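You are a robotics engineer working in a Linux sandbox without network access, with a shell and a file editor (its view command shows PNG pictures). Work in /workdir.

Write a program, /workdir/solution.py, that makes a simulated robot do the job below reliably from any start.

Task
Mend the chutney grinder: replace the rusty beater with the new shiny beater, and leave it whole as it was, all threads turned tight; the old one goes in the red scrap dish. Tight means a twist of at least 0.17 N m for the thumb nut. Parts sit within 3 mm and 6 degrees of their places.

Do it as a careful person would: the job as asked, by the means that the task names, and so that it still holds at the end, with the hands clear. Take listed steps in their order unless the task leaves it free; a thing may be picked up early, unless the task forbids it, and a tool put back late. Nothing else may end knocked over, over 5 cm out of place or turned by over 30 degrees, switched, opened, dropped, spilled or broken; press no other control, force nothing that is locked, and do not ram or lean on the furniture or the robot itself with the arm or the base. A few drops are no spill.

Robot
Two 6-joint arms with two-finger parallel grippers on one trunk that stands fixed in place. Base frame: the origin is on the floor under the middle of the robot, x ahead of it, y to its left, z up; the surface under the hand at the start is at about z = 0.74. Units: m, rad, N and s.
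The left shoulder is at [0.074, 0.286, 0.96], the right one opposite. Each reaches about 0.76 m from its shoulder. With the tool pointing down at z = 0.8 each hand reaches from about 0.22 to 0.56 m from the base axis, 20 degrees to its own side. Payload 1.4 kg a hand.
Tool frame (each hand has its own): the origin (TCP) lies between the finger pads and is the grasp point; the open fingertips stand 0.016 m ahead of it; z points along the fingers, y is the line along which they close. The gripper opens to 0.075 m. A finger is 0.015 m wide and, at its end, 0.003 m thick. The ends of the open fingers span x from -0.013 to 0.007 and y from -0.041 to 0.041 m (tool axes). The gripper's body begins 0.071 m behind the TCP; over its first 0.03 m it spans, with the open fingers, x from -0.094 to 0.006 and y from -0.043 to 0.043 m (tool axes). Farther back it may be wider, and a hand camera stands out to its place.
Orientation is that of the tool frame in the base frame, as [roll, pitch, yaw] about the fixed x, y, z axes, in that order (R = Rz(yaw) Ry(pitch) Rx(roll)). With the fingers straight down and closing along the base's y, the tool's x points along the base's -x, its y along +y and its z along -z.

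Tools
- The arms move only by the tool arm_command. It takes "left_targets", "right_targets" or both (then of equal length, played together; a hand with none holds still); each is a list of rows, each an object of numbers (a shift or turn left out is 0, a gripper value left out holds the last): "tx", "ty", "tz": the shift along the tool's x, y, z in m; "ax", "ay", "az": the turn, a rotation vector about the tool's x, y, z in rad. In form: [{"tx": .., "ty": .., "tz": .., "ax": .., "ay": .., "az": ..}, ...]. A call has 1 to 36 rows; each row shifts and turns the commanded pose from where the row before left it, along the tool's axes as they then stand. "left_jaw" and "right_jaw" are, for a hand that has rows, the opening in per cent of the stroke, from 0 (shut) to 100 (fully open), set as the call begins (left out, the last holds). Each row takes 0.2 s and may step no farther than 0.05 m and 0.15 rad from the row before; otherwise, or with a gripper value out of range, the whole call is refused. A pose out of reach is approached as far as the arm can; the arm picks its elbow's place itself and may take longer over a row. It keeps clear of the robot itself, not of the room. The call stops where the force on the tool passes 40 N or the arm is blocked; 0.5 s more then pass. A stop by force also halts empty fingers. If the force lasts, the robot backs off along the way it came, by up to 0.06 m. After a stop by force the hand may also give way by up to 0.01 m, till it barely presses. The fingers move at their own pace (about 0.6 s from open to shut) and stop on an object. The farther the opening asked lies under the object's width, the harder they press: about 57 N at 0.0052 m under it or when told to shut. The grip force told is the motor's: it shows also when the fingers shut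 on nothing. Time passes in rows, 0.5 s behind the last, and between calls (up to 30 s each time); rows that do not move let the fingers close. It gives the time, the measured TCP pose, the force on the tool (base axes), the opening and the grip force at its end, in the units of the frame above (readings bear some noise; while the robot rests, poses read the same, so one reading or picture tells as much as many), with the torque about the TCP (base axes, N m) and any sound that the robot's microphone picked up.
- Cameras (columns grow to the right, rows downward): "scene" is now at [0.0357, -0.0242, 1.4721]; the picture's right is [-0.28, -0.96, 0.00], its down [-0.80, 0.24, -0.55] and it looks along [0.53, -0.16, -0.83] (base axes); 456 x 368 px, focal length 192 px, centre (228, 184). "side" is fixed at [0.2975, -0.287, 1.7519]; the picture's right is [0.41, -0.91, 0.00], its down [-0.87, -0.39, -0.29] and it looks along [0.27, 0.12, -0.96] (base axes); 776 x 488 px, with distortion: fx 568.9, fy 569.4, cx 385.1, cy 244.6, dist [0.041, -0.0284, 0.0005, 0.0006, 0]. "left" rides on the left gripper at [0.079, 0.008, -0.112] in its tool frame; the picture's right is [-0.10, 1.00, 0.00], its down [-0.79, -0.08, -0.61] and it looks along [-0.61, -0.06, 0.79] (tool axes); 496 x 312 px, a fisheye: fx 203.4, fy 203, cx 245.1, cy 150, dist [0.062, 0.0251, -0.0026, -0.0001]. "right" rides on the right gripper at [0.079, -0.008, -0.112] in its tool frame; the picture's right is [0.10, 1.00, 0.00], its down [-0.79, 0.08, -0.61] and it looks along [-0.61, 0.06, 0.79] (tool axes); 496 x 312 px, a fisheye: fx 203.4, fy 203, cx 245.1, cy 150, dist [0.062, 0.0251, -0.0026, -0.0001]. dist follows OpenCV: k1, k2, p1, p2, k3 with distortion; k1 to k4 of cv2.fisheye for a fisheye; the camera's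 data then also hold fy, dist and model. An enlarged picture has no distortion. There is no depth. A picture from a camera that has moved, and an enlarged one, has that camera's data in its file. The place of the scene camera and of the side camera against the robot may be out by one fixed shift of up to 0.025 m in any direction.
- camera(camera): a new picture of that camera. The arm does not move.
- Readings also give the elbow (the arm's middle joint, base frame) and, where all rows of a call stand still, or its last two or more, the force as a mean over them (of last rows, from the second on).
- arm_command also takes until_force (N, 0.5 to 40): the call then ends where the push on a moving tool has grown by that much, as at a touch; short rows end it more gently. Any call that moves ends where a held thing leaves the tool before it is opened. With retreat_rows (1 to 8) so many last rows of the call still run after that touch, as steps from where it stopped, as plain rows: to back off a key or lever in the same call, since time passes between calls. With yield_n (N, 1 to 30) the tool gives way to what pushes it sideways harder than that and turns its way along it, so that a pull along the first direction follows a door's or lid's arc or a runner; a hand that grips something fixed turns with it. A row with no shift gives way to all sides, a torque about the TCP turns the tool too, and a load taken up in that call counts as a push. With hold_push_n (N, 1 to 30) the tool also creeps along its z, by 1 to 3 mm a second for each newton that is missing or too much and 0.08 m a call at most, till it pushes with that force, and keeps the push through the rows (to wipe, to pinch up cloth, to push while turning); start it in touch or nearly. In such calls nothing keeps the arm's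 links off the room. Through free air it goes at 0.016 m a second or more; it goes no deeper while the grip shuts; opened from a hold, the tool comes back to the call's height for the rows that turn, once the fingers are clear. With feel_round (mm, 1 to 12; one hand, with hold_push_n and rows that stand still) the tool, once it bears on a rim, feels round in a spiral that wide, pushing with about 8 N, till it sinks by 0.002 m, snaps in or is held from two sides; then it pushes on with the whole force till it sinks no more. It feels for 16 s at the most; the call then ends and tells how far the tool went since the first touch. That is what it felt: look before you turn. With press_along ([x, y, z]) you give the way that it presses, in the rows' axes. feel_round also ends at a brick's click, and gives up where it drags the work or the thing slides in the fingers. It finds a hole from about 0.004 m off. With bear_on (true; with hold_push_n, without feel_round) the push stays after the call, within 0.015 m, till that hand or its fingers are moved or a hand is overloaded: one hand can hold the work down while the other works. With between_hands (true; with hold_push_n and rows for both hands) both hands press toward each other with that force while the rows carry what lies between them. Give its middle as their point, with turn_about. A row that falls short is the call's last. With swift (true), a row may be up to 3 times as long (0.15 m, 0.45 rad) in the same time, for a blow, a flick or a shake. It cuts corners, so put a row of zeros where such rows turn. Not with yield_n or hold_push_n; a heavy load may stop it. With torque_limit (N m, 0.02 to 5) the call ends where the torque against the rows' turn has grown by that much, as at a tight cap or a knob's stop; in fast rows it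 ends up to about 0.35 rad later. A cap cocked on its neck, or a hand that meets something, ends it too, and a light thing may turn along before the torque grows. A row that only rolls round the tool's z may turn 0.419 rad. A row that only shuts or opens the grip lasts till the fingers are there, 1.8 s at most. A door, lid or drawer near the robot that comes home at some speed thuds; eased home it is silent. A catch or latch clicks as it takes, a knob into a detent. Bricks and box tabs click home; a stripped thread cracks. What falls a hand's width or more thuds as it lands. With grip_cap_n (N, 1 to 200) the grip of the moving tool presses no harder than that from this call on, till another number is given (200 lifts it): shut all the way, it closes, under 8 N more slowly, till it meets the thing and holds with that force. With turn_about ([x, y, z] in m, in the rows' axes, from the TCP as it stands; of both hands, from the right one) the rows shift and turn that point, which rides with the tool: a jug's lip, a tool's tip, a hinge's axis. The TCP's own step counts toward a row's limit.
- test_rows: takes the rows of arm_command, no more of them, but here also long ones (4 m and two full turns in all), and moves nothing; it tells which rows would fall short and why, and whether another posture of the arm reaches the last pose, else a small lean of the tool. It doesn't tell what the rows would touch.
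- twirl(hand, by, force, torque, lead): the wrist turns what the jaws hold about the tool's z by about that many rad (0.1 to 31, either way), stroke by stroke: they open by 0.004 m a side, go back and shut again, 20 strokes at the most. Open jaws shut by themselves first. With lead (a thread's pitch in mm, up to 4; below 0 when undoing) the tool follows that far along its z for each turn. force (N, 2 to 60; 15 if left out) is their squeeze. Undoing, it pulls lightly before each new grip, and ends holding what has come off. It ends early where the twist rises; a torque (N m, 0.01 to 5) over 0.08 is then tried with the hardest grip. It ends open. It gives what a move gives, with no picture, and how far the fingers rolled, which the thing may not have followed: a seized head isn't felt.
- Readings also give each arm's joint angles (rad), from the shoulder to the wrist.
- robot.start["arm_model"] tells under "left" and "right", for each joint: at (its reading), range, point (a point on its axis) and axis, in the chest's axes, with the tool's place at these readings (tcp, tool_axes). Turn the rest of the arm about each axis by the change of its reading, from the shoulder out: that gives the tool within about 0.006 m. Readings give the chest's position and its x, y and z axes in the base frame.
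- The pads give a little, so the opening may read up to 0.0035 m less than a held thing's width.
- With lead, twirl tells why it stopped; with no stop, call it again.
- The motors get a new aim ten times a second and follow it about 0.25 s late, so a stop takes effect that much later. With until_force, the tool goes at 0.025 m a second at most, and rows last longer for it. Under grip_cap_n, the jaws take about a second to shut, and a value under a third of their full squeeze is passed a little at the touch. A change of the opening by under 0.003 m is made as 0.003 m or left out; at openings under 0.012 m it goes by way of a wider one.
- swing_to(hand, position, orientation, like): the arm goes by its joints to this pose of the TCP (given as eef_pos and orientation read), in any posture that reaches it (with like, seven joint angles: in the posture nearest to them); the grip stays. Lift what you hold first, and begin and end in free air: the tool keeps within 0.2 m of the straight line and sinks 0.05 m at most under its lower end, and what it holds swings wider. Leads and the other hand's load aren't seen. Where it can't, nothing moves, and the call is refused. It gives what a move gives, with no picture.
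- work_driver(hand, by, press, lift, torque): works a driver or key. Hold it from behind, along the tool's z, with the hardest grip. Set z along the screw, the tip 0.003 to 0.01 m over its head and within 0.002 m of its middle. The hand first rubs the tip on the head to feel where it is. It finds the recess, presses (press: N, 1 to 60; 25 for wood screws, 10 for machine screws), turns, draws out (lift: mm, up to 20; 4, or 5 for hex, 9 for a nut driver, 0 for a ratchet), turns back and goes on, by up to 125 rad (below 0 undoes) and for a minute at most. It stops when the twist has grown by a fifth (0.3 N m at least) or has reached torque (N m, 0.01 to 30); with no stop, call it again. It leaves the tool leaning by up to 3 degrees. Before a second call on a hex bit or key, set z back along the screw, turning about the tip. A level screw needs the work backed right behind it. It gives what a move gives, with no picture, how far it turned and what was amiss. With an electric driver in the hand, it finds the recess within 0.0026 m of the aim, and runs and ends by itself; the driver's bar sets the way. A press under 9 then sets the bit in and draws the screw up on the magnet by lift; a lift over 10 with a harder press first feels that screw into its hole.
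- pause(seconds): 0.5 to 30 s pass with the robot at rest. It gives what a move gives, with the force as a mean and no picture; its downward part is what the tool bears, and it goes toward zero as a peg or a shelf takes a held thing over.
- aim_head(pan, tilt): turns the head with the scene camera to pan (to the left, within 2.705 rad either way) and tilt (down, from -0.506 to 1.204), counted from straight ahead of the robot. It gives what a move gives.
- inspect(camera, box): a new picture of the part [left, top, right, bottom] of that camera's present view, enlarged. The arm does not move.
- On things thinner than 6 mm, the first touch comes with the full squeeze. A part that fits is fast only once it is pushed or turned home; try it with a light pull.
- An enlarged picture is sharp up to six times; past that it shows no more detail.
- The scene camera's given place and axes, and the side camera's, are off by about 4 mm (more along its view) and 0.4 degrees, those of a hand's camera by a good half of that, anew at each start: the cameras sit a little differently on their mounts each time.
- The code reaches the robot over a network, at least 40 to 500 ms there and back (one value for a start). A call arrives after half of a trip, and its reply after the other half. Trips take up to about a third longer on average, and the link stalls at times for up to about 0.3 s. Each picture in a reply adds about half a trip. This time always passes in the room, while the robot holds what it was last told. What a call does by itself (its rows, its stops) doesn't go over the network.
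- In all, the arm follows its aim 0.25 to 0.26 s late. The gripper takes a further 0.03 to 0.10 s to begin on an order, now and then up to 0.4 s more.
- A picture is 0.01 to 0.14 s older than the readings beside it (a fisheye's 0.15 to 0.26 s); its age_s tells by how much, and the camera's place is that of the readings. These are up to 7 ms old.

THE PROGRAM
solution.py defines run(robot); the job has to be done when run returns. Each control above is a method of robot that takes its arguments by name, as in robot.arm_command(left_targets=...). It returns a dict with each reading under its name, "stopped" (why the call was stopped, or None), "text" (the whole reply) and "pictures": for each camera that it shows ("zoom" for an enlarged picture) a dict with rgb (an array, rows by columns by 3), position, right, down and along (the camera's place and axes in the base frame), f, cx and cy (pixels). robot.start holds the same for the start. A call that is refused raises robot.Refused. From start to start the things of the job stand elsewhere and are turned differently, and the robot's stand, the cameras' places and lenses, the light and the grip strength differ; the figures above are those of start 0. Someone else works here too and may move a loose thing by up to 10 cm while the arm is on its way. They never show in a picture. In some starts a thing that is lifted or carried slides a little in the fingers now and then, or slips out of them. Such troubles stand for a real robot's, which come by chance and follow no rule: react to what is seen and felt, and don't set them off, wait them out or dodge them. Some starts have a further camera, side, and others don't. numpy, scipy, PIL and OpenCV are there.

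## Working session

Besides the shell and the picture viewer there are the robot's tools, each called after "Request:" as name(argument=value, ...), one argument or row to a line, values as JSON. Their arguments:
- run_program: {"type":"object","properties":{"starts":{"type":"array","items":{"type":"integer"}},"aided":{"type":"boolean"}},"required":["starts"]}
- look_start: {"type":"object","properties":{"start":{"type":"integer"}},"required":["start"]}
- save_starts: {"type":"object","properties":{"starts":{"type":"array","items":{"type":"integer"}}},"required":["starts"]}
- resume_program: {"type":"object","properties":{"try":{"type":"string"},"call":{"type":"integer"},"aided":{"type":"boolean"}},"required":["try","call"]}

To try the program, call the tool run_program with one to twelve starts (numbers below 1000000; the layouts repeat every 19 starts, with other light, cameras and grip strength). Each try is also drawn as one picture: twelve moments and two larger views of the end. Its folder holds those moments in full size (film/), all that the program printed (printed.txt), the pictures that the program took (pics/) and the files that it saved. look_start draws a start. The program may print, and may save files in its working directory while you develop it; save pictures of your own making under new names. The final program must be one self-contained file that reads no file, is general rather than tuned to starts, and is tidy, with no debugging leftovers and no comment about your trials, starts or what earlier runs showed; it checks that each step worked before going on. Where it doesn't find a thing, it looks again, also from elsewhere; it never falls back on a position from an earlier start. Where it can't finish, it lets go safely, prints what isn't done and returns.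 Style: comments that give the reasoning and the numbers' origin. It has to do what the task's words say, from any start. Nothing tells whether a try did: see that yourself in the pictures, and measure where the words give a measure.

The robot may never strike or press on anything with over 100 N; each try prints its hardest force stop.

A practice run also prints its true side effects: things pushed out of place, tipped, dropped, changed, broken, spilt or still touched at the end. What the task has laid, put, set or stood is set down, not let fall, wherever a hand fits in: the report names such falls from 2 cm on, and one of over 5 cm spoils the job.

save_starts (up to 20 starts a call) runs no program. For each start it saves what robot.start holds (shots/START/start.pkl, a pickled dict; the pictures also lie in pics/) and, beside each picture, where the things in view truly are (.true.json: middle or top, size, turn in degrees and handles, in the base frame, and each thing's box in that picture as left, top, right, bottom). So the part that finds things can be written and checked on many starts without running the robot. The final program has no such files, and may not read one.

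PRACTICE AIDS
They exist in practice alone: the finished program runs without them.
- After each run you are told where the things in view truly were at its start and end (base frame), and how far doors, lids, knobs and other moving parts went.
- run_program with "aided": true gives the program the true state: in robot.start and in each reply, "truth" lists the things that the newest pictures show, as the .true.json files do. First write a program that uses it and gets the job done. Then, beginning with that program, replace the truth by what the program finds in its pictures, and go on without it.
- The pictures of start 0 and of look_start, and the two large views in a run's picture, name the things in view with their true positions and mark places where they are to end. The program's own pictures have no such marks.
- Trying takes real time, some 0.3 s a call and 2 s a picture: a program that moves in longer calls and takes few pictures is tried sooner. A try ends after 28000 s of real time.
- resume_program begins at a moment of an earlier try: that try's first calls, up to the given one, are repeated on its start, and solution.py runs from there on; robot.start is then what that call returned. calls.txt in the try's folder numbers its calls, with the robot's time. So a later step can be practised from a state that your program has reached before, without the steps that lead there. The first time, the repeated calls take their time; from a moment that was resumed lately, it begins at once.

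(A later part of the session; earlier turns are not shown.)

View /tmp/m.png

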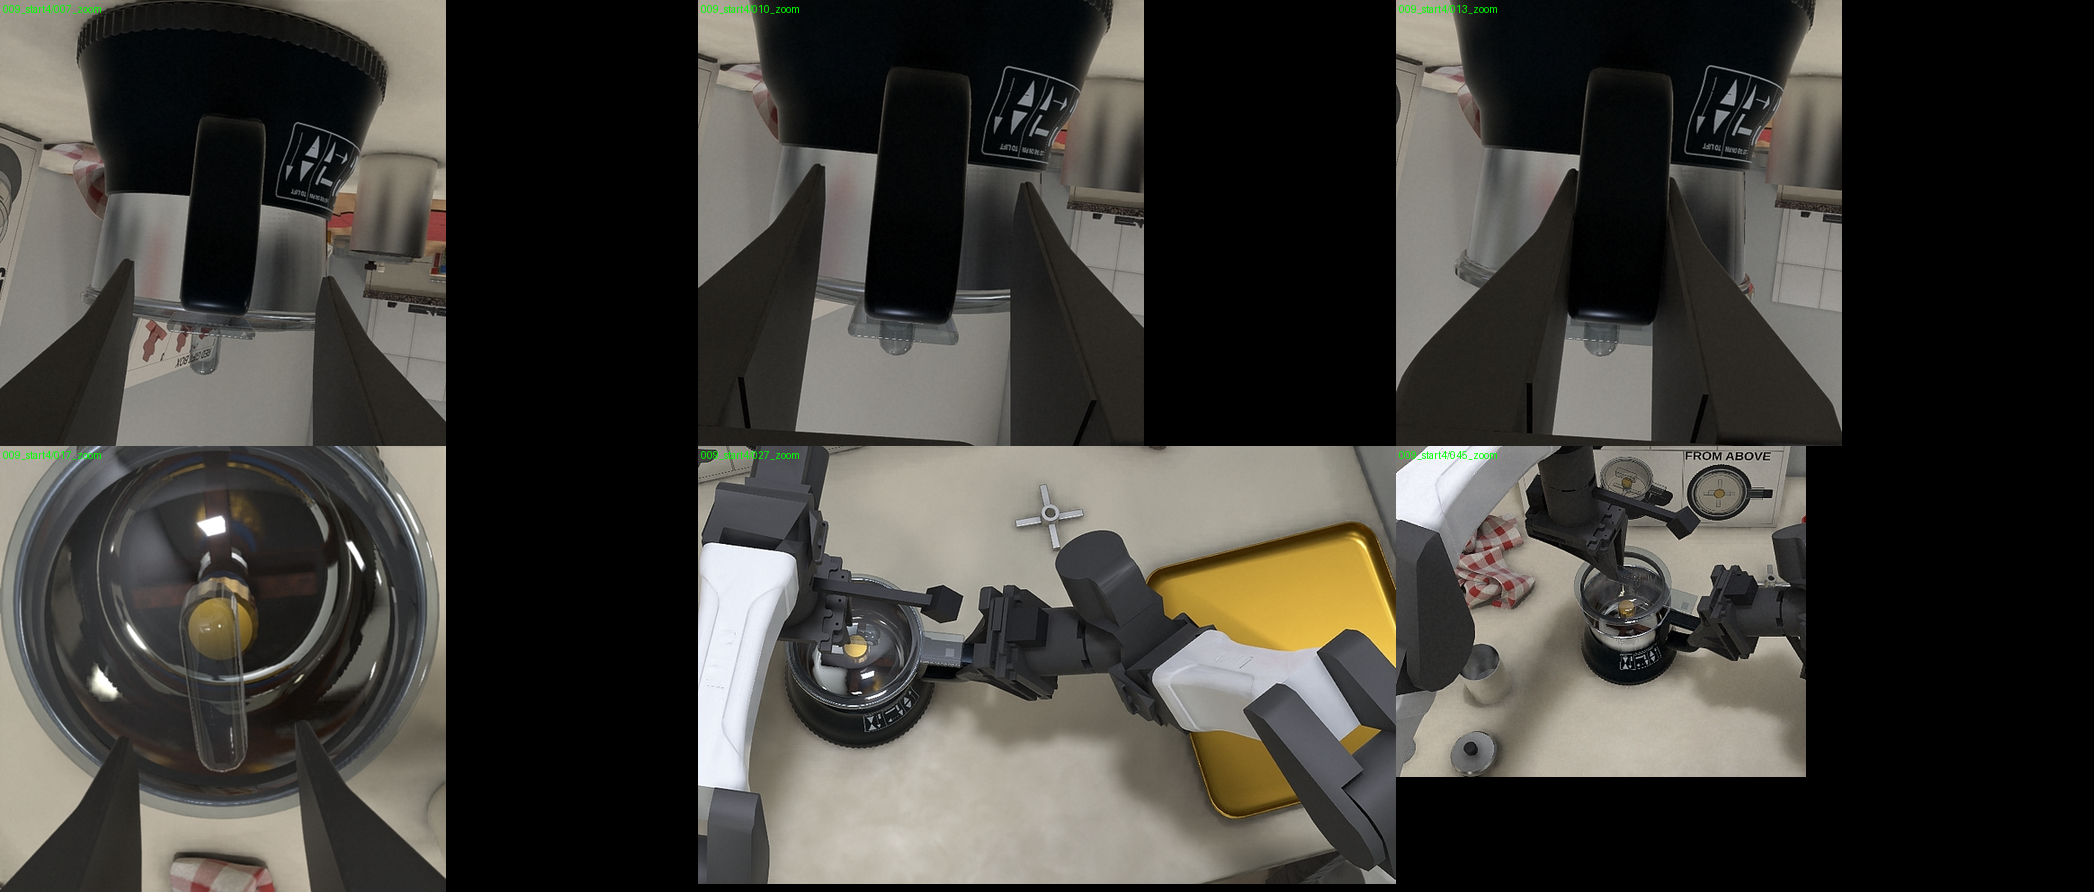

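```bash
cd /workdir && ls -la . src dev runs && cat dev/build.sh
```

```text
.:
total 68
drwxr-xr-x  8 agent agent  4096 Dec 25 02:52 .
drwxr-xr-x 22 root  root   4096 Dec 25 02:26 ..
drwxr-xr-x  3 agent agent  4096 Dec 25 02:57 dev
drwxr-xr-x  2 agent agent  4096 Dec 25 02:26 pics
drwxr-xr-x 15 agent agent  4096 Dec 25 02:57 runs
drwxr-xr-x 21 agent agent  4096 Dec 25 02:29 shots
-rw-r--r--  1 agent agent 26467 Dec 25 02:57 solution.py
drwxr-xr-x  2 agent agent  4096 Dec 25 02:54 src
drwxr-xr-x  3 agent agent  4096 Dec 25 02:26 start0
-rw-r--r--  1 agent agent   675 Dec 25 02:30 tab.py

dev:
total 96
drwxr-xr-x 3 agent agent  4096 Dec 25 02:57 .
drwxr-xr-x 8 agent agent  4096 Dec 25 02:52 ..
drwxr-xr-x 2 agent agent  4096 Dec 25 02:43 __pycache__
-rw-r--r-- 1 agent agent  5213 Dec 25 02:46 base.py
-rwxr-xr-x 1 agent agent   186 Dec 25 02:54 build.sh
-rw-r--r-- 1 agent agent   799 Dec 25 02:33 cam.py
-rw-r--r-- 1 agent agent  2084 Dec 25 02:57 devlib.py
-rw-r--r-- 1 agent agent  1028 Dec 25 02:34 e1.py
-rw-r--r-- 1 agent agent   476 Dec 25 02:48 e2.py
-rw-r--r-- 1 agent agent   963 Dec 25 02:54 e3.py
-rw-r--r-- 1 agent agent  1008 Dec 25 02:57 e4.py
-rw-r--r-- 1 agent agent  1302 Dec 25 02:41 fit.py
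-rw-r--r-- 1 agent agent  1448 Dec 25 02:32 kin.py
-rw-r--r-- 1 agent agent 25459 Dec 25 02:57 lib.py
-rw-r--r-- 1 agent agent   703 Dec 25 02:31 mont.py
-rw-r--r-- 1 agent agent  5041 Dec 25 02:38 sfm.py

runs:
total 60
drwxr-xr-x 15 agent agent 4096 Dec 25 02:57 .
drwxr-xr-x  8 agent agent 4096 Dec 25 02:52 ..
drwxr-xr-x  4 agent agent 4096 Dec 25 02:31 002_start0
drwxr-xr-x  4 agent agent 4096 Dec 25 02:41 003_start0
drwxr-xr-x  4 agent agent 4096 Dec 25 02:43 004_start0
drwxr-xr-x  4 agent agent 4096 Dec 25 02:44 005_start0
drwxr-xr-x  4 agent agent 4096 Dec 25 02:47 006_start0
drwxr-xr-x  4 agent agent 4096 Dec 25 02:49 007_start0
drwxr-xr-x  5 agent agent 4096 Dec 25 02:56 008_start0
drwxr-xr-x  5 agent agent 4096 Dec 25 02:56 008_start13
drwxr-xr-x  5 agent agent 4096 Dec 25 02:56 008_start16
drwxr-xr-x  5 agent agent 4096 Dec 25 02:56 008_start18
drwxr-xr-x  5 agent agent 4096 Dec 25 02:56 008_start4
drwxr-xr-x  5 agent agent 4096 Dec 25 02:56 008_start5
drwxr-xr-x  5 agent agent 4096 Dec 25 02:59 009_start4

src:
total 36
drwxr-xr-x 2 agent agent 4096 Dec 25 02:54 .
drwxr-xr-x 8 agent agent 4096 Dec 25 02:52 ..
-rw-r--r-- 1 agent agent 6125 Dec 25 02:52 p1_geom.py
-rw-r--r-- 1 agent agent 9712 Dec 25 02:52 p2_calib.py
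-rw-r--r-- 1 agent agent 7538 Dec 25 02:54 p3_arm.py
#!/bin/bash
# build.sh [extra files]: library parts + dev helpers + extra
cd /workdir; cat src/p[0-9]*.py dev/devlib.py "$@" > solution.py; cat src/p[0-9]*.py dev/devlib.py > dev/lib.py
```

```bash
cd /workdir && cat src/p1_geom.py src/p2_calib.py
```

```text
import cv2
import numpy as np
from scipy import ndimage
from scipy.optimize import least_squares
from scipy.spatial.transform import Rotation

UP = np.array([0.0, 0.0, 1.0])
SIDE = {"left": 1, "right": -1}
TABLE_Z = 0.74


class Failed(Exception):
    """A step could not be done; the text says which."""


# ---------------------------------------------------------------- geometry

def turn(vector):
    return Rotation.from_rotvec(vector).as_matrix()


def turn_of(matrix):
    return Rotation.from_matrix(matrix).as_rotvec()


def rot_x(a):
    c, s = np.cos(a), np.sin(a)
    return np.array([[1, 0, 0], [0, c, -s], [0, s, c]])


def rot_y(a):
    c, s = np.cos(a), np.sin(a)
    return np.array([[c, 0, s], [0, 1, 0], [-s, 0, c]])


def rot_z(a):
    c, s = np.cos(a), np.sin(a)
    return np.array([[c, -s, 0], [s, c, 0], [0, 0, 1]])


def wrap(a, period=2 * np.pi):
    return (a + period / 2) % period - period / 2


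def heading(a):
    return np.array([np.cos(a), np.sin(a), 0.0])


def at_height(p, z):
    return np.array([p[0], p[1], z])


def flat_distance(p, q):
    return float(np.hypot(p[0] - q[0], p[1] - q[1]))


HANGING = np.diag([-1.0, 1.0, -1.0])


def down(yaw, lean=0.0):
    """Fingers down, the hand's camera looking along `yaw`; `lean` swings the fingertips that way."""
    return rot_z(yaw) @ rot_y(-lean) @ HANGING


def yaw_of(R):
    """The yaw of down() that has the same closing line as R."""
    return np.arctan2(-R[0, 1], R[1, 1])


# Link lengths and joint ranges are those of robot.start["arm_model"], with the joints set straight.
UPPER_ARM, FOREARM, WRIST = 0.264, np.array([0.245, 0.0, 0.06]), np.array([0.0, 0.0, -0.074])
WRIST_TO_TCP = np.array([0.0439, 0.0, 0.1663])
JOINT_LOW = np.array([-2.58, -1.53, 0.035, -1.536, 0.035, -2.059])
JOINT_HIGH = np.array([3.01, 2.059, 3.05, 1.536, 3.10, 2.059])


def shoulder(hand):
    return np.array([0.06, 0.3 * SIDE[hand], 0.96])


def forward(hand, q):
    """Tool pose at the six joint angles q."""
    s = SIDE[hand]
    R = rot_z(-s * q[0])
    p = shoulder(hand) + 0.02 * R[:, 0]
    R = R @ rot_y(q[1])
    p = p + UPPER_ARM * R[:, 2]
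    R = R @ rot_y(q[2] - np.pi / 2)
    p = p + R @ FOREARM
    R = R @ rot_y(q[3] - np.pi / 2)
    p = p + R @ WRIST
    R = R @ rot_x(s * (q[4] - np.pi / 2)) @ rot_z(s * q[5]) @ HANGING
    return p + R @ WRIST_TO_TCP, R


def inverse(hand, p, R):
    """Joint angles (elbow up) for a tool pose, or None if the arm is too short."""
    s = SIDE[hand]
    wrist = p - R @ WRIST_TO_TCP - shoulder(hand)
    swing = np.arctan2(wrist[1], wrist[0])
    M = rot_z(-swing) @ R @ HANGING
    pitch = np.arctan2(M[0, 2], M[2, 2])
    side = -np.arcsin(np.clip(M[1, 2], -1, 1))
    roll = np.arctan2(M[1, 0], M[1, 1])
    end = rot_z(-swing) @ wrist - [0.02, 0, 0] - rot_y(pitch) @ WRIST
    span = np.hypot(end[0], end[2])
    cosine = (UPPER_ARM ** 2 + span ** 2 - FOREARM @ FOREARM) / (2 * UPPER_ARM * span)
    if abs(cosine) > 1:
        return None
    upper = np.arctan2(end[0], end[2]) - np.arccos(cosine)
    fore = end - UPPER_ARM * np.array([np.sin(upper), 0, np.cos(upper)])
    fore = np.arctan2(FOREARM[2], FOREARM[0]) - np.arctan2(fore[2], fore[0])
    return np.array([-s * swing, upper, fore - upper + np.pi / 2, pitch - fore + np.pi / 2,
                     np.pi / 2 + s * side, s * roll])


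# ---------------------------------------------------------------- pictures

class View:
    """A picture with its lens and its camera's pose (the columns of R: right, down, along)."""

    def __init__(self, picture):
        self.rgb = np.ascontiguousarray(picture["rgb"])
        self.f = np.array([picture["f"], picture.get("fy", picture["f"])], float)
        self.c = np.array([picture["cx"], picture["cy"]], float)
        self.k = np.array(picture["dist"], float) if picture.get("model") == "fisheye" else None
        u, _, v = np.linalg.svd(np.array([picture[a] for a in ("right", "down", "along")], float).T)
        self.p, self.R = np.array(picture["position"], float), u @ v
        self.size = np.array(self.rgb.shape[1::-1])

    def project(self, points):
        """Picture coordinates, counted from the corner of the first pixel."""
        x = (np.asarray(points, float) - self.p) @ self.R
        if self.k is None:
            return self.c + self.f * x[..., :2] / np.maximum(x[..., 2:], 1e-6)
        r = np.maximum(np.hypot(x[..., 0], x[..., 1]), 1e-9)
        angle = np.minimum(np.arctan2(r, x[..., 2]), 1.6)
        angle = angle * np.polyval([*self.k[::-1], 1], angle ** 2)
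        return self.c + self.f * x[..., :2] * (angle / r)[..., None]

    def bearings(self, pixels):
        """Unit rays in the camera's own axes."""
        x = (np.asarray(pixels, float) - self.c) / self.f
        r = np.maximum(np.hypot(x[..., 0], x[..., 1]), 1e-9)
        if self.k is None:
            angle = np.arctan(r)
        else:
            angle = r.copy()
            for _ in range(8):
                slope = np.polyval([*(self.k * [3, 5, 7, 9])[::-1], 1], angle ** 2)
                angle = angle - (angle * np.polyval([*self.k[::-1], 1], angle ** 2) - r) / slope
        return np.concatenate([x * (np.sin(angle) / r)[..., None], np.cos(angle)[..., None]], -1)

    def on_level(self, pixels, z):
        """Where the rays through these pixels meet the level z."""
        rays = self.bearings(pixels) @ self.R.T
        return self.p + rays * ((z - self.p[2]) / rays[..., 2])[..., None]

    def inside(self, pixels, border=2):
        return np.all((pixels > border) & (pixels < self.size - border), axis=-1)

    def sample(self, image, pixels):
        """Values of an image of this view's size at picture coordinates (any array shape)."""
        flat = (pixels.reshape(-1, 2) - 0.5).astype(np.float32)
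        padded = np.zeros((-(-len(flat) // 1000) * 1000, 2), np.float32)
        padded[:len(flat)] = flat
        values = cv2.remap(image, padded.reshape(-1, 1000, 2), None, cv2.INTER_LINEAR,
                           borderMode=cv2.BORDER_REPLICATE)
        return values.reshape(len(padded), -1)[:len(flat)].reshape(pixels.shape[:-1] + image.shape[2:])


# ---------------------------------------------------------------- the arm's own errors

class ArmErrors:
    """What lies between the motors' readings and the true hand.

    The readings are out by a constant angle at each joint, which tilts the hand by several
    degrees, and the camera sits a little off its stated mount. Both show in how the room moves
    through the hand's pictures, so they are fitted to corner points seen from a dozen poses.
    """

    def __init__(self, hand, tool, view):
        self.hand = hand
        p, R = tool
        self.mount = (R.T @ (view.p - p), R.T @ view.R)
        self.x = np.zeros(12)       # six joint offsets, the camera's shift, the camera's turn
        self.shift = np.zeros(3)    # brings the fitted frame back onto the base frame

    def joints_of(self, view):
        R = view.R @ self.mount[1].T
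        return inverse(self.hand, view.p - R @ self.mount[0], R)

    def camera_in_tool(self, x=None):
        x = self.x if x is None else x
        return self.mount[0] + x[6:9], turn(x[9:12]) @ self.mount[1]

    def camera(self, q, x):
        p, R = forward(self.hand, q + x[:6])
        place, axes = self.camera_in_tool(x)
        return p + R @ place + self.shift, R @ axes

    def tool(self, q):
        p, R = forward(self.hand, q + self.x[:6])
        return p + self.shift, R

    def joints_for(self, p, R):
        q = inverse(self.hand, p - self.shift, R)
        return None if q is None else q - self.x[:6]

    def place(self, view):
        """Puts a view of this hand's camera where the camera truly was."""
        if not hasattr(view, "q"):
            view.q = self.joints_of(view)
        view.p, view.R = self.camera(view.q, self.x)
        view.tool = self.tool(view.q)
        return view

    # Expected sizes: the first joint's offset only turns the whole frame and is left alone; the
    # camera's mount is good to about 2.5 mm and 0.25 degrees; the gears' play is near 0.12 degrees.
    SPREAD = np.array([1e-5, 0.015, 0.015, 0.1, 0.1, 0.1] + [0.0025] * 3 + [0.004] * 3)
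    PLAY = 0.002

    def fit(self, views):
        """Fits the errors; returns the number of sightings that agree with the fit."""
        for view in views:
            self.place(view)
        points = [corner_points(view) for view in views]
        pairs = match_points(points)
        if len(pairs) < 200:
            return 0
        rays = np.concatenate([view.bearings(p[0]) for view, p in zip(views, points)])
        owner = np.concatenate([np.full(len(p[0]), i) for i, p in enumerate(points)])
        pairs = pairs[self._fit_pairs(views, rays, owner, pairs)]
        used, track = link_tracks(pairs, owner)
        if len(used) < 200:
            return 0
        agreeing = self._adjust(views, rays[used], owner[used], track)
        # The errors are smallest at the fingertips in the middle of the work space, so the fitted
        # frame is moved to agree with the readings there.
        q = inverse(self.hand, np.array([0.38, 0.15 * SIDE[self.hand], 0.87]), down(-0.4 * SIDE[self.hand]))
        self.shift = forward(self.hand, q)[0] - forward(self.hand, q + self.x[:6])[0]
        for view in views:
            self.place(view)
        return agreeing

    def _fit_pairs(self, views, rays, owner, pairs):
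        """First fit: two rays to one point lie in one plane with the line between the cameras."""
        i, j = owner[pairs[:, 0]], owner[pairs[:, 1]]

        def misfit(offsets):
            poses = [self.camera(view.q, np.r_[0, offsets, np.zeros(6)]) for view in views]
            places, axes = np.array([p for p, _ in poses]), np.array([R for _, R in poses])
            d = np.einsum("nij,nj->ni", axes[owner], rays)
            line = places[j] - places[i]
            line /= np.linalg.norm(line, axis=1, keepdims=True) + 1e-9
            return np.einsum("ni,ni->n", np.cross(d[pairs[:, 0]], d[pairs[:, 1]]), line)

        offsets = np.zeros(5)
        for scale in (0.04, 0.012, 0.004):
            offsets = least_squares(lambda o: np.r_[misfit(o), 0.02 * o / self.SPREAD[1:6]], offsets,
                                    loss="cauchy", f_scale=scale, x_scale=0.01, max_nfev=15).x
        self.x = np.r_[0, offsets, np.zeros(6)]
        return np.abs(misfit(offsets)) < 0.012

    def _adjust(self, views, rays, owner, track):
        """Bundle adjustment of the errors, each picture's play and the points (Gauss-Newton)."""
        n, m = len(views), track.max() + 1
        spread = np.r_[self.SPREAD, np.full(6 * n, self.PLAY)]
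        x = np.r_[self.x, np.zeros(6 * n)]
        points = None
        for scale in (0.01, 0.007, 0.005, 0.003, 0.002, 0.002, 0.0015, 0.0015, 0.0015, 0.0015):
            places, axes, slopes = np.zeros((n, 3)), np.zeros((n, 3, 3)), np.zeros((n, 6, len(x)))
            for i, view in enumerate(views):
                q = view.q + x[12 + 6 * i:18 + 6 * i]
                places[i], axes[i] = self.camera(q, x[:12])
                for k in range(12):
                    p, R = self.camera(q, x[:12] + 1e-6 * np.eye(12)[k])
                    slopes[i, :, k] = np.r_[turn_of(R @ axes[i].T), p - places[i]] / 1e-6
                slopes[i, :, 12 + 6 * i:18 + 6 * i] = slopes[i, :, :6]
            d = np.einsum("nij,nj->ni", axes[owner], rays)
            if points is None:
                across = np.eye(3) - d[:, :, None] * d[:, None, :]
                sums = sum_by(track, np.einsum("nij,nj->ni", across, places[owner]), m)
                points = np.linalg.solve(sum_by(track, across, m) + 1e-9 * np.eye(3), sums[..., None])[..., 0]
            sight = points[track] - places[owner]
            length = np.linalg.norm(sight, axis=1)
            sight /= length[:, None]
            error = np.linalg.norm(sight - d, axis=1)
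            weight = 1 / np.sqrt(1 + (error / scale) ** 2) / 0.0015 * (error < 6 * scale) * (length > 0.1)
            by_point = (np.eye(3) - sight[:, :, None] * sight[:, None, :]) / length[:, None, None]
            by_pose = np.concatenate([np.cross(d[:, None, :], -np.eye(3)), -by_point], 2)
            by_x = by_pose @ slopes[owner] * weight[:, None, None]
            by_point *= weight[:, None, None]
            misfit = (sight - d) * weight[:, None]
            # The points are eliminated first (Schur complement), which leaves a small dense system.
            to_point = by_point.transpose(0, 2, 1)
            inverse_pp = np.linalg.inv(sum_by(track, to_point @ by_point, m) + 4 * np.eye(3))
            mixed = sum_by(track, to_point @ by_x, m)
            pull = sum_by(track, np.einsum("nij,nj->ni", to_point, misfit), m)
            flat, reduced = by_x.reshape(-1, len(x)), (inverse_pp @ mixed).reshape(-1, len(x))
            normal = flat.T @ flat - mixed.reshape(-1, len(x)).T @ reduced + np.diag(spread ** -2.0)
            step = -np.linalg.solve(normal, flat.T @ misfit.ravel() - reduced.T @ pull.ravel() + x / spread ** 2)
            x += step
            points -= np.einsum("nij,nj->ni", inverse_pp, pull + mixed @ step)
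        self.x = x[:12]
        self.debug = dict(play=x[12:].reshape(n, 6), sd=np.sqrt(np.diag(np.linalg.inv(normal)))[:12], err=np.median(error), cnt=np.bincount(owner[error < 0.004], minlength=n), points=points)  # DEV
        return int((error < 0.004).sum())


def sum_by(index, values, count):
    total = np.zeros((count,) + values.shape[1:])
    np.add.at(total, index, values)
    return total


def corner_points(view):
    grey = cv2.cvtColor(view.rgb, cv2.COLOR_RGB2GRAY)
    grey = np.clip(grey * (170 / max(np.percentile(grey, 90), 20)), 0, 255).astype(np.uint8)
    grey = cv2.resize(grey, None, fx=1.5, fy=1.5, interpolation=cv2.INTER_CUBIC)
    sift = cv2.SIFT_create(1500, contrastThreshold=0.015, enable_precise_upscale=True)
    keys, looks = sift.detectAndCompute(grey, None)
    if looks is None:
        return np.zeros((0, 2)), np.zeros((0, 128), np.float32)
    small = np.array([k.size < 14 for k in keys])       # large blobs are placed too vaguely
    pixels = (np.array([k.pt for k in keys]) + 0.5) / 1.5
    return pixels[small], np.sqrt(looks / (looks.sum(1, keepdims=True) + 1e-6))[small]


def match_points(points):
    """Pairs of point numbers (counted through all pictures) that look alike and like no other."""
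    first = np.cumsum([0] + [len(p[0]) for p in points])
    pairs = [np.zeros((0, 2), int)]
    for i, (pixels_i, looks_i) in enumerate(points):
        for j, (pixels_j, looks_j) in enumerate(points[:i]):
            if min(len(pixels_i), len(pixels_j)) < 10:
                continue
            likeness = looks_i @ looks_j.T
            a = np.arange(len(likeness))
            b = likeness.argmax(1)
            good = likeness.argmax(0)[b] == a
            best = likeness[a, b]
            likeness[a, b] = 0
            good &= 1 - best < 0.6 * (1 - likeness.max(1))
            good &= np.linalg.norm(pixels_i - pixels_j[b], axis=1) > 3      # the gripper rides along
            pairs.append(np.stack([first[i] + a[good], first[j] + b[good]], 1))
    return np.concatenate(pairs)


def link_tracks(pairs, owner):
    """Chains pairs into tracks of three or more sightings, at most one from each picture."""
    label = np.arange(len(owner))
    while np.any(label[pairs[:, 0]] != label[pairs[:, 1]]):
        low = label[pairs].min(1)
        np.minimum.at(label, pairs[:, 0], low)
        np.minimum.at(label, pairs[:, 1], low)
    size = np.bincount(label, minlength=len(owner))
    pictures = np.bincount(np.unique(np.stack([label, owner], 1), axis=0)[:, 0], minlength=len(owner))
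    used = np.nonzero((size[label] >= 3) & (size[label] == pictures[label]))[0]
    return used, np.unique(label[used], return_inverse=True)[1]
```

```bash
cd /workdir && cat src/p3_arm.py dev/devlib.py dev/e4.py
```

```text
# ---------------------------------------------------------------- moving an arm

STILL = {"tx": 0.0}


def read_pose(reply, hand):
    return (np.array(reply[hand + "_eef_pos"], float),
            Rotation.from_euler("xyz", reply[hand + "_orientation"]).as_matrix())


def between(a, b, share):
    return a[0] + share * (b[0] - a[0]), a[1] @ turn(share * turn_of(a[1].T @ b[1]))


def pieces(a, b, step, angle):
    return int(max(1, np.ceil(np.linalg.norm(b[0] - a[0]) / step),
                   np.ceil(np.linalg.norm(turn_of(a[1].T @ b[1])) / angle)))


def rows_between(a, b):
    """Rows for arm_command from pose a to pose b, inside its limits of 0.05 m and 0.15 rad a row."""
    n = pieces(a, b, 0.048, 0.145)
    rows = []
    for i in range(n):
        (p0, R0), (p1, R1) = between(a, b, i / n), between(a, b, (i + 1) / n)
        values = np.r_[R0.T @ (p1 - p0), turn_of(R0.T @ R1)]
        rows.append(dict(zip(("tx", "ty", "tz", "ax", "ay", "az"), map(float, values))))
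    return rows


class Arm:
    """One arm, driven in true coordinates. p and R are its aim; pose() tells where it has got to."""

    def __init__(self, robot, hand):
        self.robot, self.hand, self.side = robot, hand, SIDE[hand]
        self.reply = robot.start
        self.errors = ArmErrors(hand, read_pose(robot.start, hand), View(robot.start["pictures"][hand]))
        self.aim_here()

    # ------------------------------------------------------------ readings

    def pose(self):
        raw = read_pose(self.reply, self.hand)
        q = inverse(self.hand, *raw)
        if q is None:       # only noise can put a reading beyond the stretched arm
            q = np.array(self.reply[self.hand + "_joint angles"])[[0, 1, 3, 4, 5, 6]]
        return self.errors.tool(q)

    def aim_here(self):
        """After a call that stopped early the robot's own aim is where the hand stands."""
        self.command = read_pose(self.reply, self.hand)
        self.p, self.R = self.pose()

    @property
    def width(self):
        return self.reply[self.hand + "_width"]

    @property
    def force(self):
        return np.array(self.reply.get(self.hand + "_mean force", self.reply[self.hand + "_ft_force"]))

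    @property
    def torque(self):
        return np.array(self.reply[self.hand + "_torque"])

    def margin(self, p, R):
        """How far the nearest joint stays from its stop at this pose (rad); negative if out of reach."""
        q = self.errors.joints_for(np.asarray(p, float), R)
        if q is None:
            return -1.0
        stretch = q[2] + self.errors.x[2] - 0.24 - 0.12     # the arm is straight at 0.24 rad
        return float(min((q - JOINT_LOW).min(), (JOINT_HIGH - q).min(), stretch))

    def azimuth(self, p):
        base = shoulder(self.hand)
        return np.arctan2(p[1] - base[1], p[0] - base[0])

    # ------------------------------------------------------------ motion

    def _send(self, rows, jaw=None, **options):
        if jaw is not None:
            options[self.hand + "_jaw"] = float(np.clip(jaw / 0.075 * 100, 0, 100))
        for first in range(0, len(rows), 36):
            self.reply = self.robot.arm_command(**{self.hand + "_targets": rows[first:first + 36]}, **options)
            log_call(self, rows[first:first + 36], options)  # DEV
            if self.reply["stopped"]:
                self.aim_here()
                return False
        return True

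    def _rows_through(self, joint_path):
        rows = []
        for q in joint_path:
            command = forward(self.hand, q)
            rows += rows_between(self.command, command)
            self.command = command
        return rows

    def _joints(self, p, R):
        q = self.errors.joints_for(p, R)
        if q is None or min((q - JOINT_LOW).min(), (JOINT_HIGH - q).min()) < -0.01:
            raise Failed(f"the {self.hand} hand can't reach {np.round(p, 3)}")
        return np.clip(q, JOINT_LOW + 0.002, JOINT_HIGH - 0.002)

    def move(self, p=None, R=None, step=0.025, angle=0.12, rest=0, **options):
        """Straight move of the aim; False if the call was stopped on the way."""
        goal = (self.p if p is None else np.array(p, float), self.R if R is None else R)
        start = (self.p, self.R)
        n = pieces(start, goal, step, angle)
        path = [self._joints(*between(start, goal, (i + 1) / n)) for i in range(n)]
        self.p, self.R = goal
        return self._send(self._rows_through(path) + [STILL] * rest, **options)

    def swing(self, p, R, rest=0, **options):
        """Move by the joints, for free air: unlike a straight line, it can't run into a joint's stop."""
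        p = np.array(p, float)
        a, b = inverse(self.hand, *self.command), self._joints(p, R)
        if a is None:
            a = np.array(self.reply[self.hand + "_joint angles"])[[0, 1, 3, 4, 5, 6]]
        n = max(pieces((self.p, self.R), (p, R), 0.03, 0.13), int(np.abs(b - a).max() / 0.13) + 1)
        self.p, self.R = p, R
        return self._send(self._rows_through([a + (b - a) * (i + 1) / n for i in range(n)]) + [STILL] * rest,
                          **options)

    def settle(self, within=0.0006, tries=4):
        """Friction leaves the hand up to 3 mm off its aim; in free air, nudges it the rest of the way."""
        for _ in range(tries):
            p, R = self.pose()
            miss, twist = self.p - p, turn_of(self.R @ R.T)
            if np.linalg.norm(miss) < within and np.linalg.norm(twist) < 0.012:
                return
            share = 1.0 if np.linalg.norm(miss) > 0.004 else 0.75
            nudged = (self.command[0] + share * miss, turn(share * twist) @ self.command[1])
            if not self._send(rows_between(self.command, nudged) + [STILL]):
                return

    def grip(self, opening, **options):
        self._send([STILL] * 3, jaw=opening, **options)
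        return self.width

    # ------------------------------------------------------------ looking

    def look(self):
        view = self.errors.place(View(self.robot.camera(camera=self.hand)["pictures"][self.hand]))
        log_view(self, view)  # DEV
        return view

    # Poses for fitting the arm's errors: distance and bearing (toward the robot's middle) from the
    # arm's base, height, and the hand's yaw (from that bearing), lean and sideways tilt. Between them
    # they turn every joint well; all keep 0.06 m over the jar's lid and look at the table.
    SURVEY = [(0.24, 0.05, 0.99, 0.0, 0.0, 0.0), (0.40, 0.05, 0.97, -0.5, 0.35, 0.0),
              (0.44, 0.15, 0.96, 0.5, 0.3, -0.3), (0.38, 0.10, 0.96, 1.4, 0.0, -0.2),
              (0.22, 0.30, 0.96, 0.9, -0.2, 0.0), (0.25, 0.70, 0.97, 0.1, 0.0, 0.35),
              (0.38, 0.75, 0.96, 0.4, 0.15, 0.0), (0.42, 0.60, 0.96, -0.5, 0.3, 0.3),
              (0.38, 0.65, 0.96, -1.5, 0.0, 0.2), (0.24, 0.75, 0.96, -1.1, -0.25, 0.0),
              (0.30, 0.40, 1.02, -0.4, 0.3, -0.35), (0.33, 0.35, 0.96, 0.0, 0.0, 0.0)]

    def survey(self):
        """Pictures of the table from all the survey poses."""
        views = []
        for distance, bearing, z, yaw, lean, tilt in self.SURVEY:
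            bearing *= -self.side
            p = at_height(shoulder(self.hand) + distance * heading(bearing), z)
            R = down(bearing - self.side * yaw, lean) @ rot_x(self.side * tilt)
            if self.margin(p, R) > 0 and self.swing(p, R, rest=2):
                views.append(self.look())
        return views

    def park(self):
        self.swing(np.array([0.27, 0.31 * self.side, 1.0]), down(0.0))


import os, sys, pickle, time
np.set_printoptions(precision=4, suppress=True, linewidth=220)
_OUT = open('out.txt', 'w', buffering=1) if os.path.exists('.link') else sys.stdout
_NCALL = [0]
def dbg(*a):
    print(*a, file=_OUT)
def log_call(arm, rows, options):
    r = arm.reply; h = arm.hand; p, R = arm.pose()
    extra = [l for l in r['text'].split('\n') if not l.startswith(('left_', 'right_', 'chest', 'head', 't:')) and 'joints allow' not in l]
    dbg('  .', h[0], 't%.1f' % r['t'], 'n%d' % len(rows), {k.replace(h + '_', ''): (round(v, 2) if isinstance(v, float) else v) for k, v in options.items()} or '', p, 'e', ((p - arm.p) * 1000).round(1), np.degrees(turn_of(R @ arm.R.T)).round(1), 'F', arm.force.round(1), 'T', arm.torque, 'w', arm.width, 'g', r[h + '_grip_force'], extra or '')
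_NV = [0]
def log_view(arm, view, tag=''):
    _NV[0] += 1
    os.makedirs('views', exist_ok=True)
    view.num = _NV[0]; view.hand = arm.hand; view.width = arm.width
    pickle.dump(view.__dict__, open('views/%03d.pkl' % _NV[0], 'wb'))
    dbg('  view', _NV[0], tag)
def load_view(f):
    v = View.__new__(View); v.__dict__.update(pickle.load(open(f, 'rb'))); return v
def truth(robot, names=None, cam='side'):
    r = robot.camera(camera=cam)
    T = {t['name']: t for t in r.get('truth', [])}
    if names:
        dbg('    truth', *[(n, T[n].get('centre'), T[n].get('yaw'), T[n].get('tilt')) for n in names if n in T])
    return T
def cached_arms(robot, f, state=None):
    D = pickle.load(open(f, 'rb')); A = {}
    for h in SIDE:
        a = A[h] = Arm(robot, h); a.errors.__dict__.update(D[h]['E']); a.aim_here()
    return A
def zoom(arm, P, half=45):
    c = View(arm.robot.start['pictures'][arm.hand]); c.p, c.R = (lambda p, R, m: (p + R @ m[0], R @ m[1]))(*arm.pose(), arm.errors.camera_in_tool())
    u = c.project(np.array(P, float))
    box = [int(v) for v in (max(u[0] - half, 0), max(u[1] - half, 0), min(u[0] + half, 496), min(u[1] + half, 312))]
    v = arm.errors.place(View(arm.robot.inspect(camera=arm.hand, box=box)['pictures']['zoom'])); log_view(arm, v); return v
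def run(robot):
    A=cached_arms(robot,'/workdir/runs/008_start4/cal.pkl');L,R=A['left'],A['right']
    L.park();R.park()
    J=np.array([0.494,0.064,0]);y=np.radians(-110);N=('chutney jar','chutney jar lid')
    Rh=down(y+np.pi,1.05);H=J+0.105*heading(y)+[0,0,0.822]
    R.swing(H-0.06*Rh[:,2]+[0,0,0.03],Rh,jaw=0.05);R.look()
    R.move(H-0.04*Rh[:,2]);zoom(R,H,70)
    R.move(H,step=0.01);R.settle();zoom(R,H,70)
    R.grip(0);zoom(R,H,70);truth(robot,N)
    L.swing(J+[-0.02,0.02,0.925],down(y+np.pi,0)@rot_x(0.0) if L.margin(J+[-0.02,0.02,0.925],down(y+np.pi))>0 else down(y),jaw=0.04)
    dbg(L.margin(J+[0,0,0.882],down(y+np.pi)),L.margin(J+[0,0,0.882],down(y)))
    L.move(J+[0,0,0.905]);zoom(L,J+[0,0,0.86],70)
    L.move(J+[0,0,0.882],step=0.01);L.settle();L.grip(0);truth(robot,N)
    robot.inspect(camera='side',box=[330,200,520,380])
    for k in range(8):
        L.move(L.p+[0,0,0.004]);R.reply=L.reply;log_call(R,[],{});truth(robot,N)
    robot.inspect(camera='scene',box=[150,130,270,230])
```

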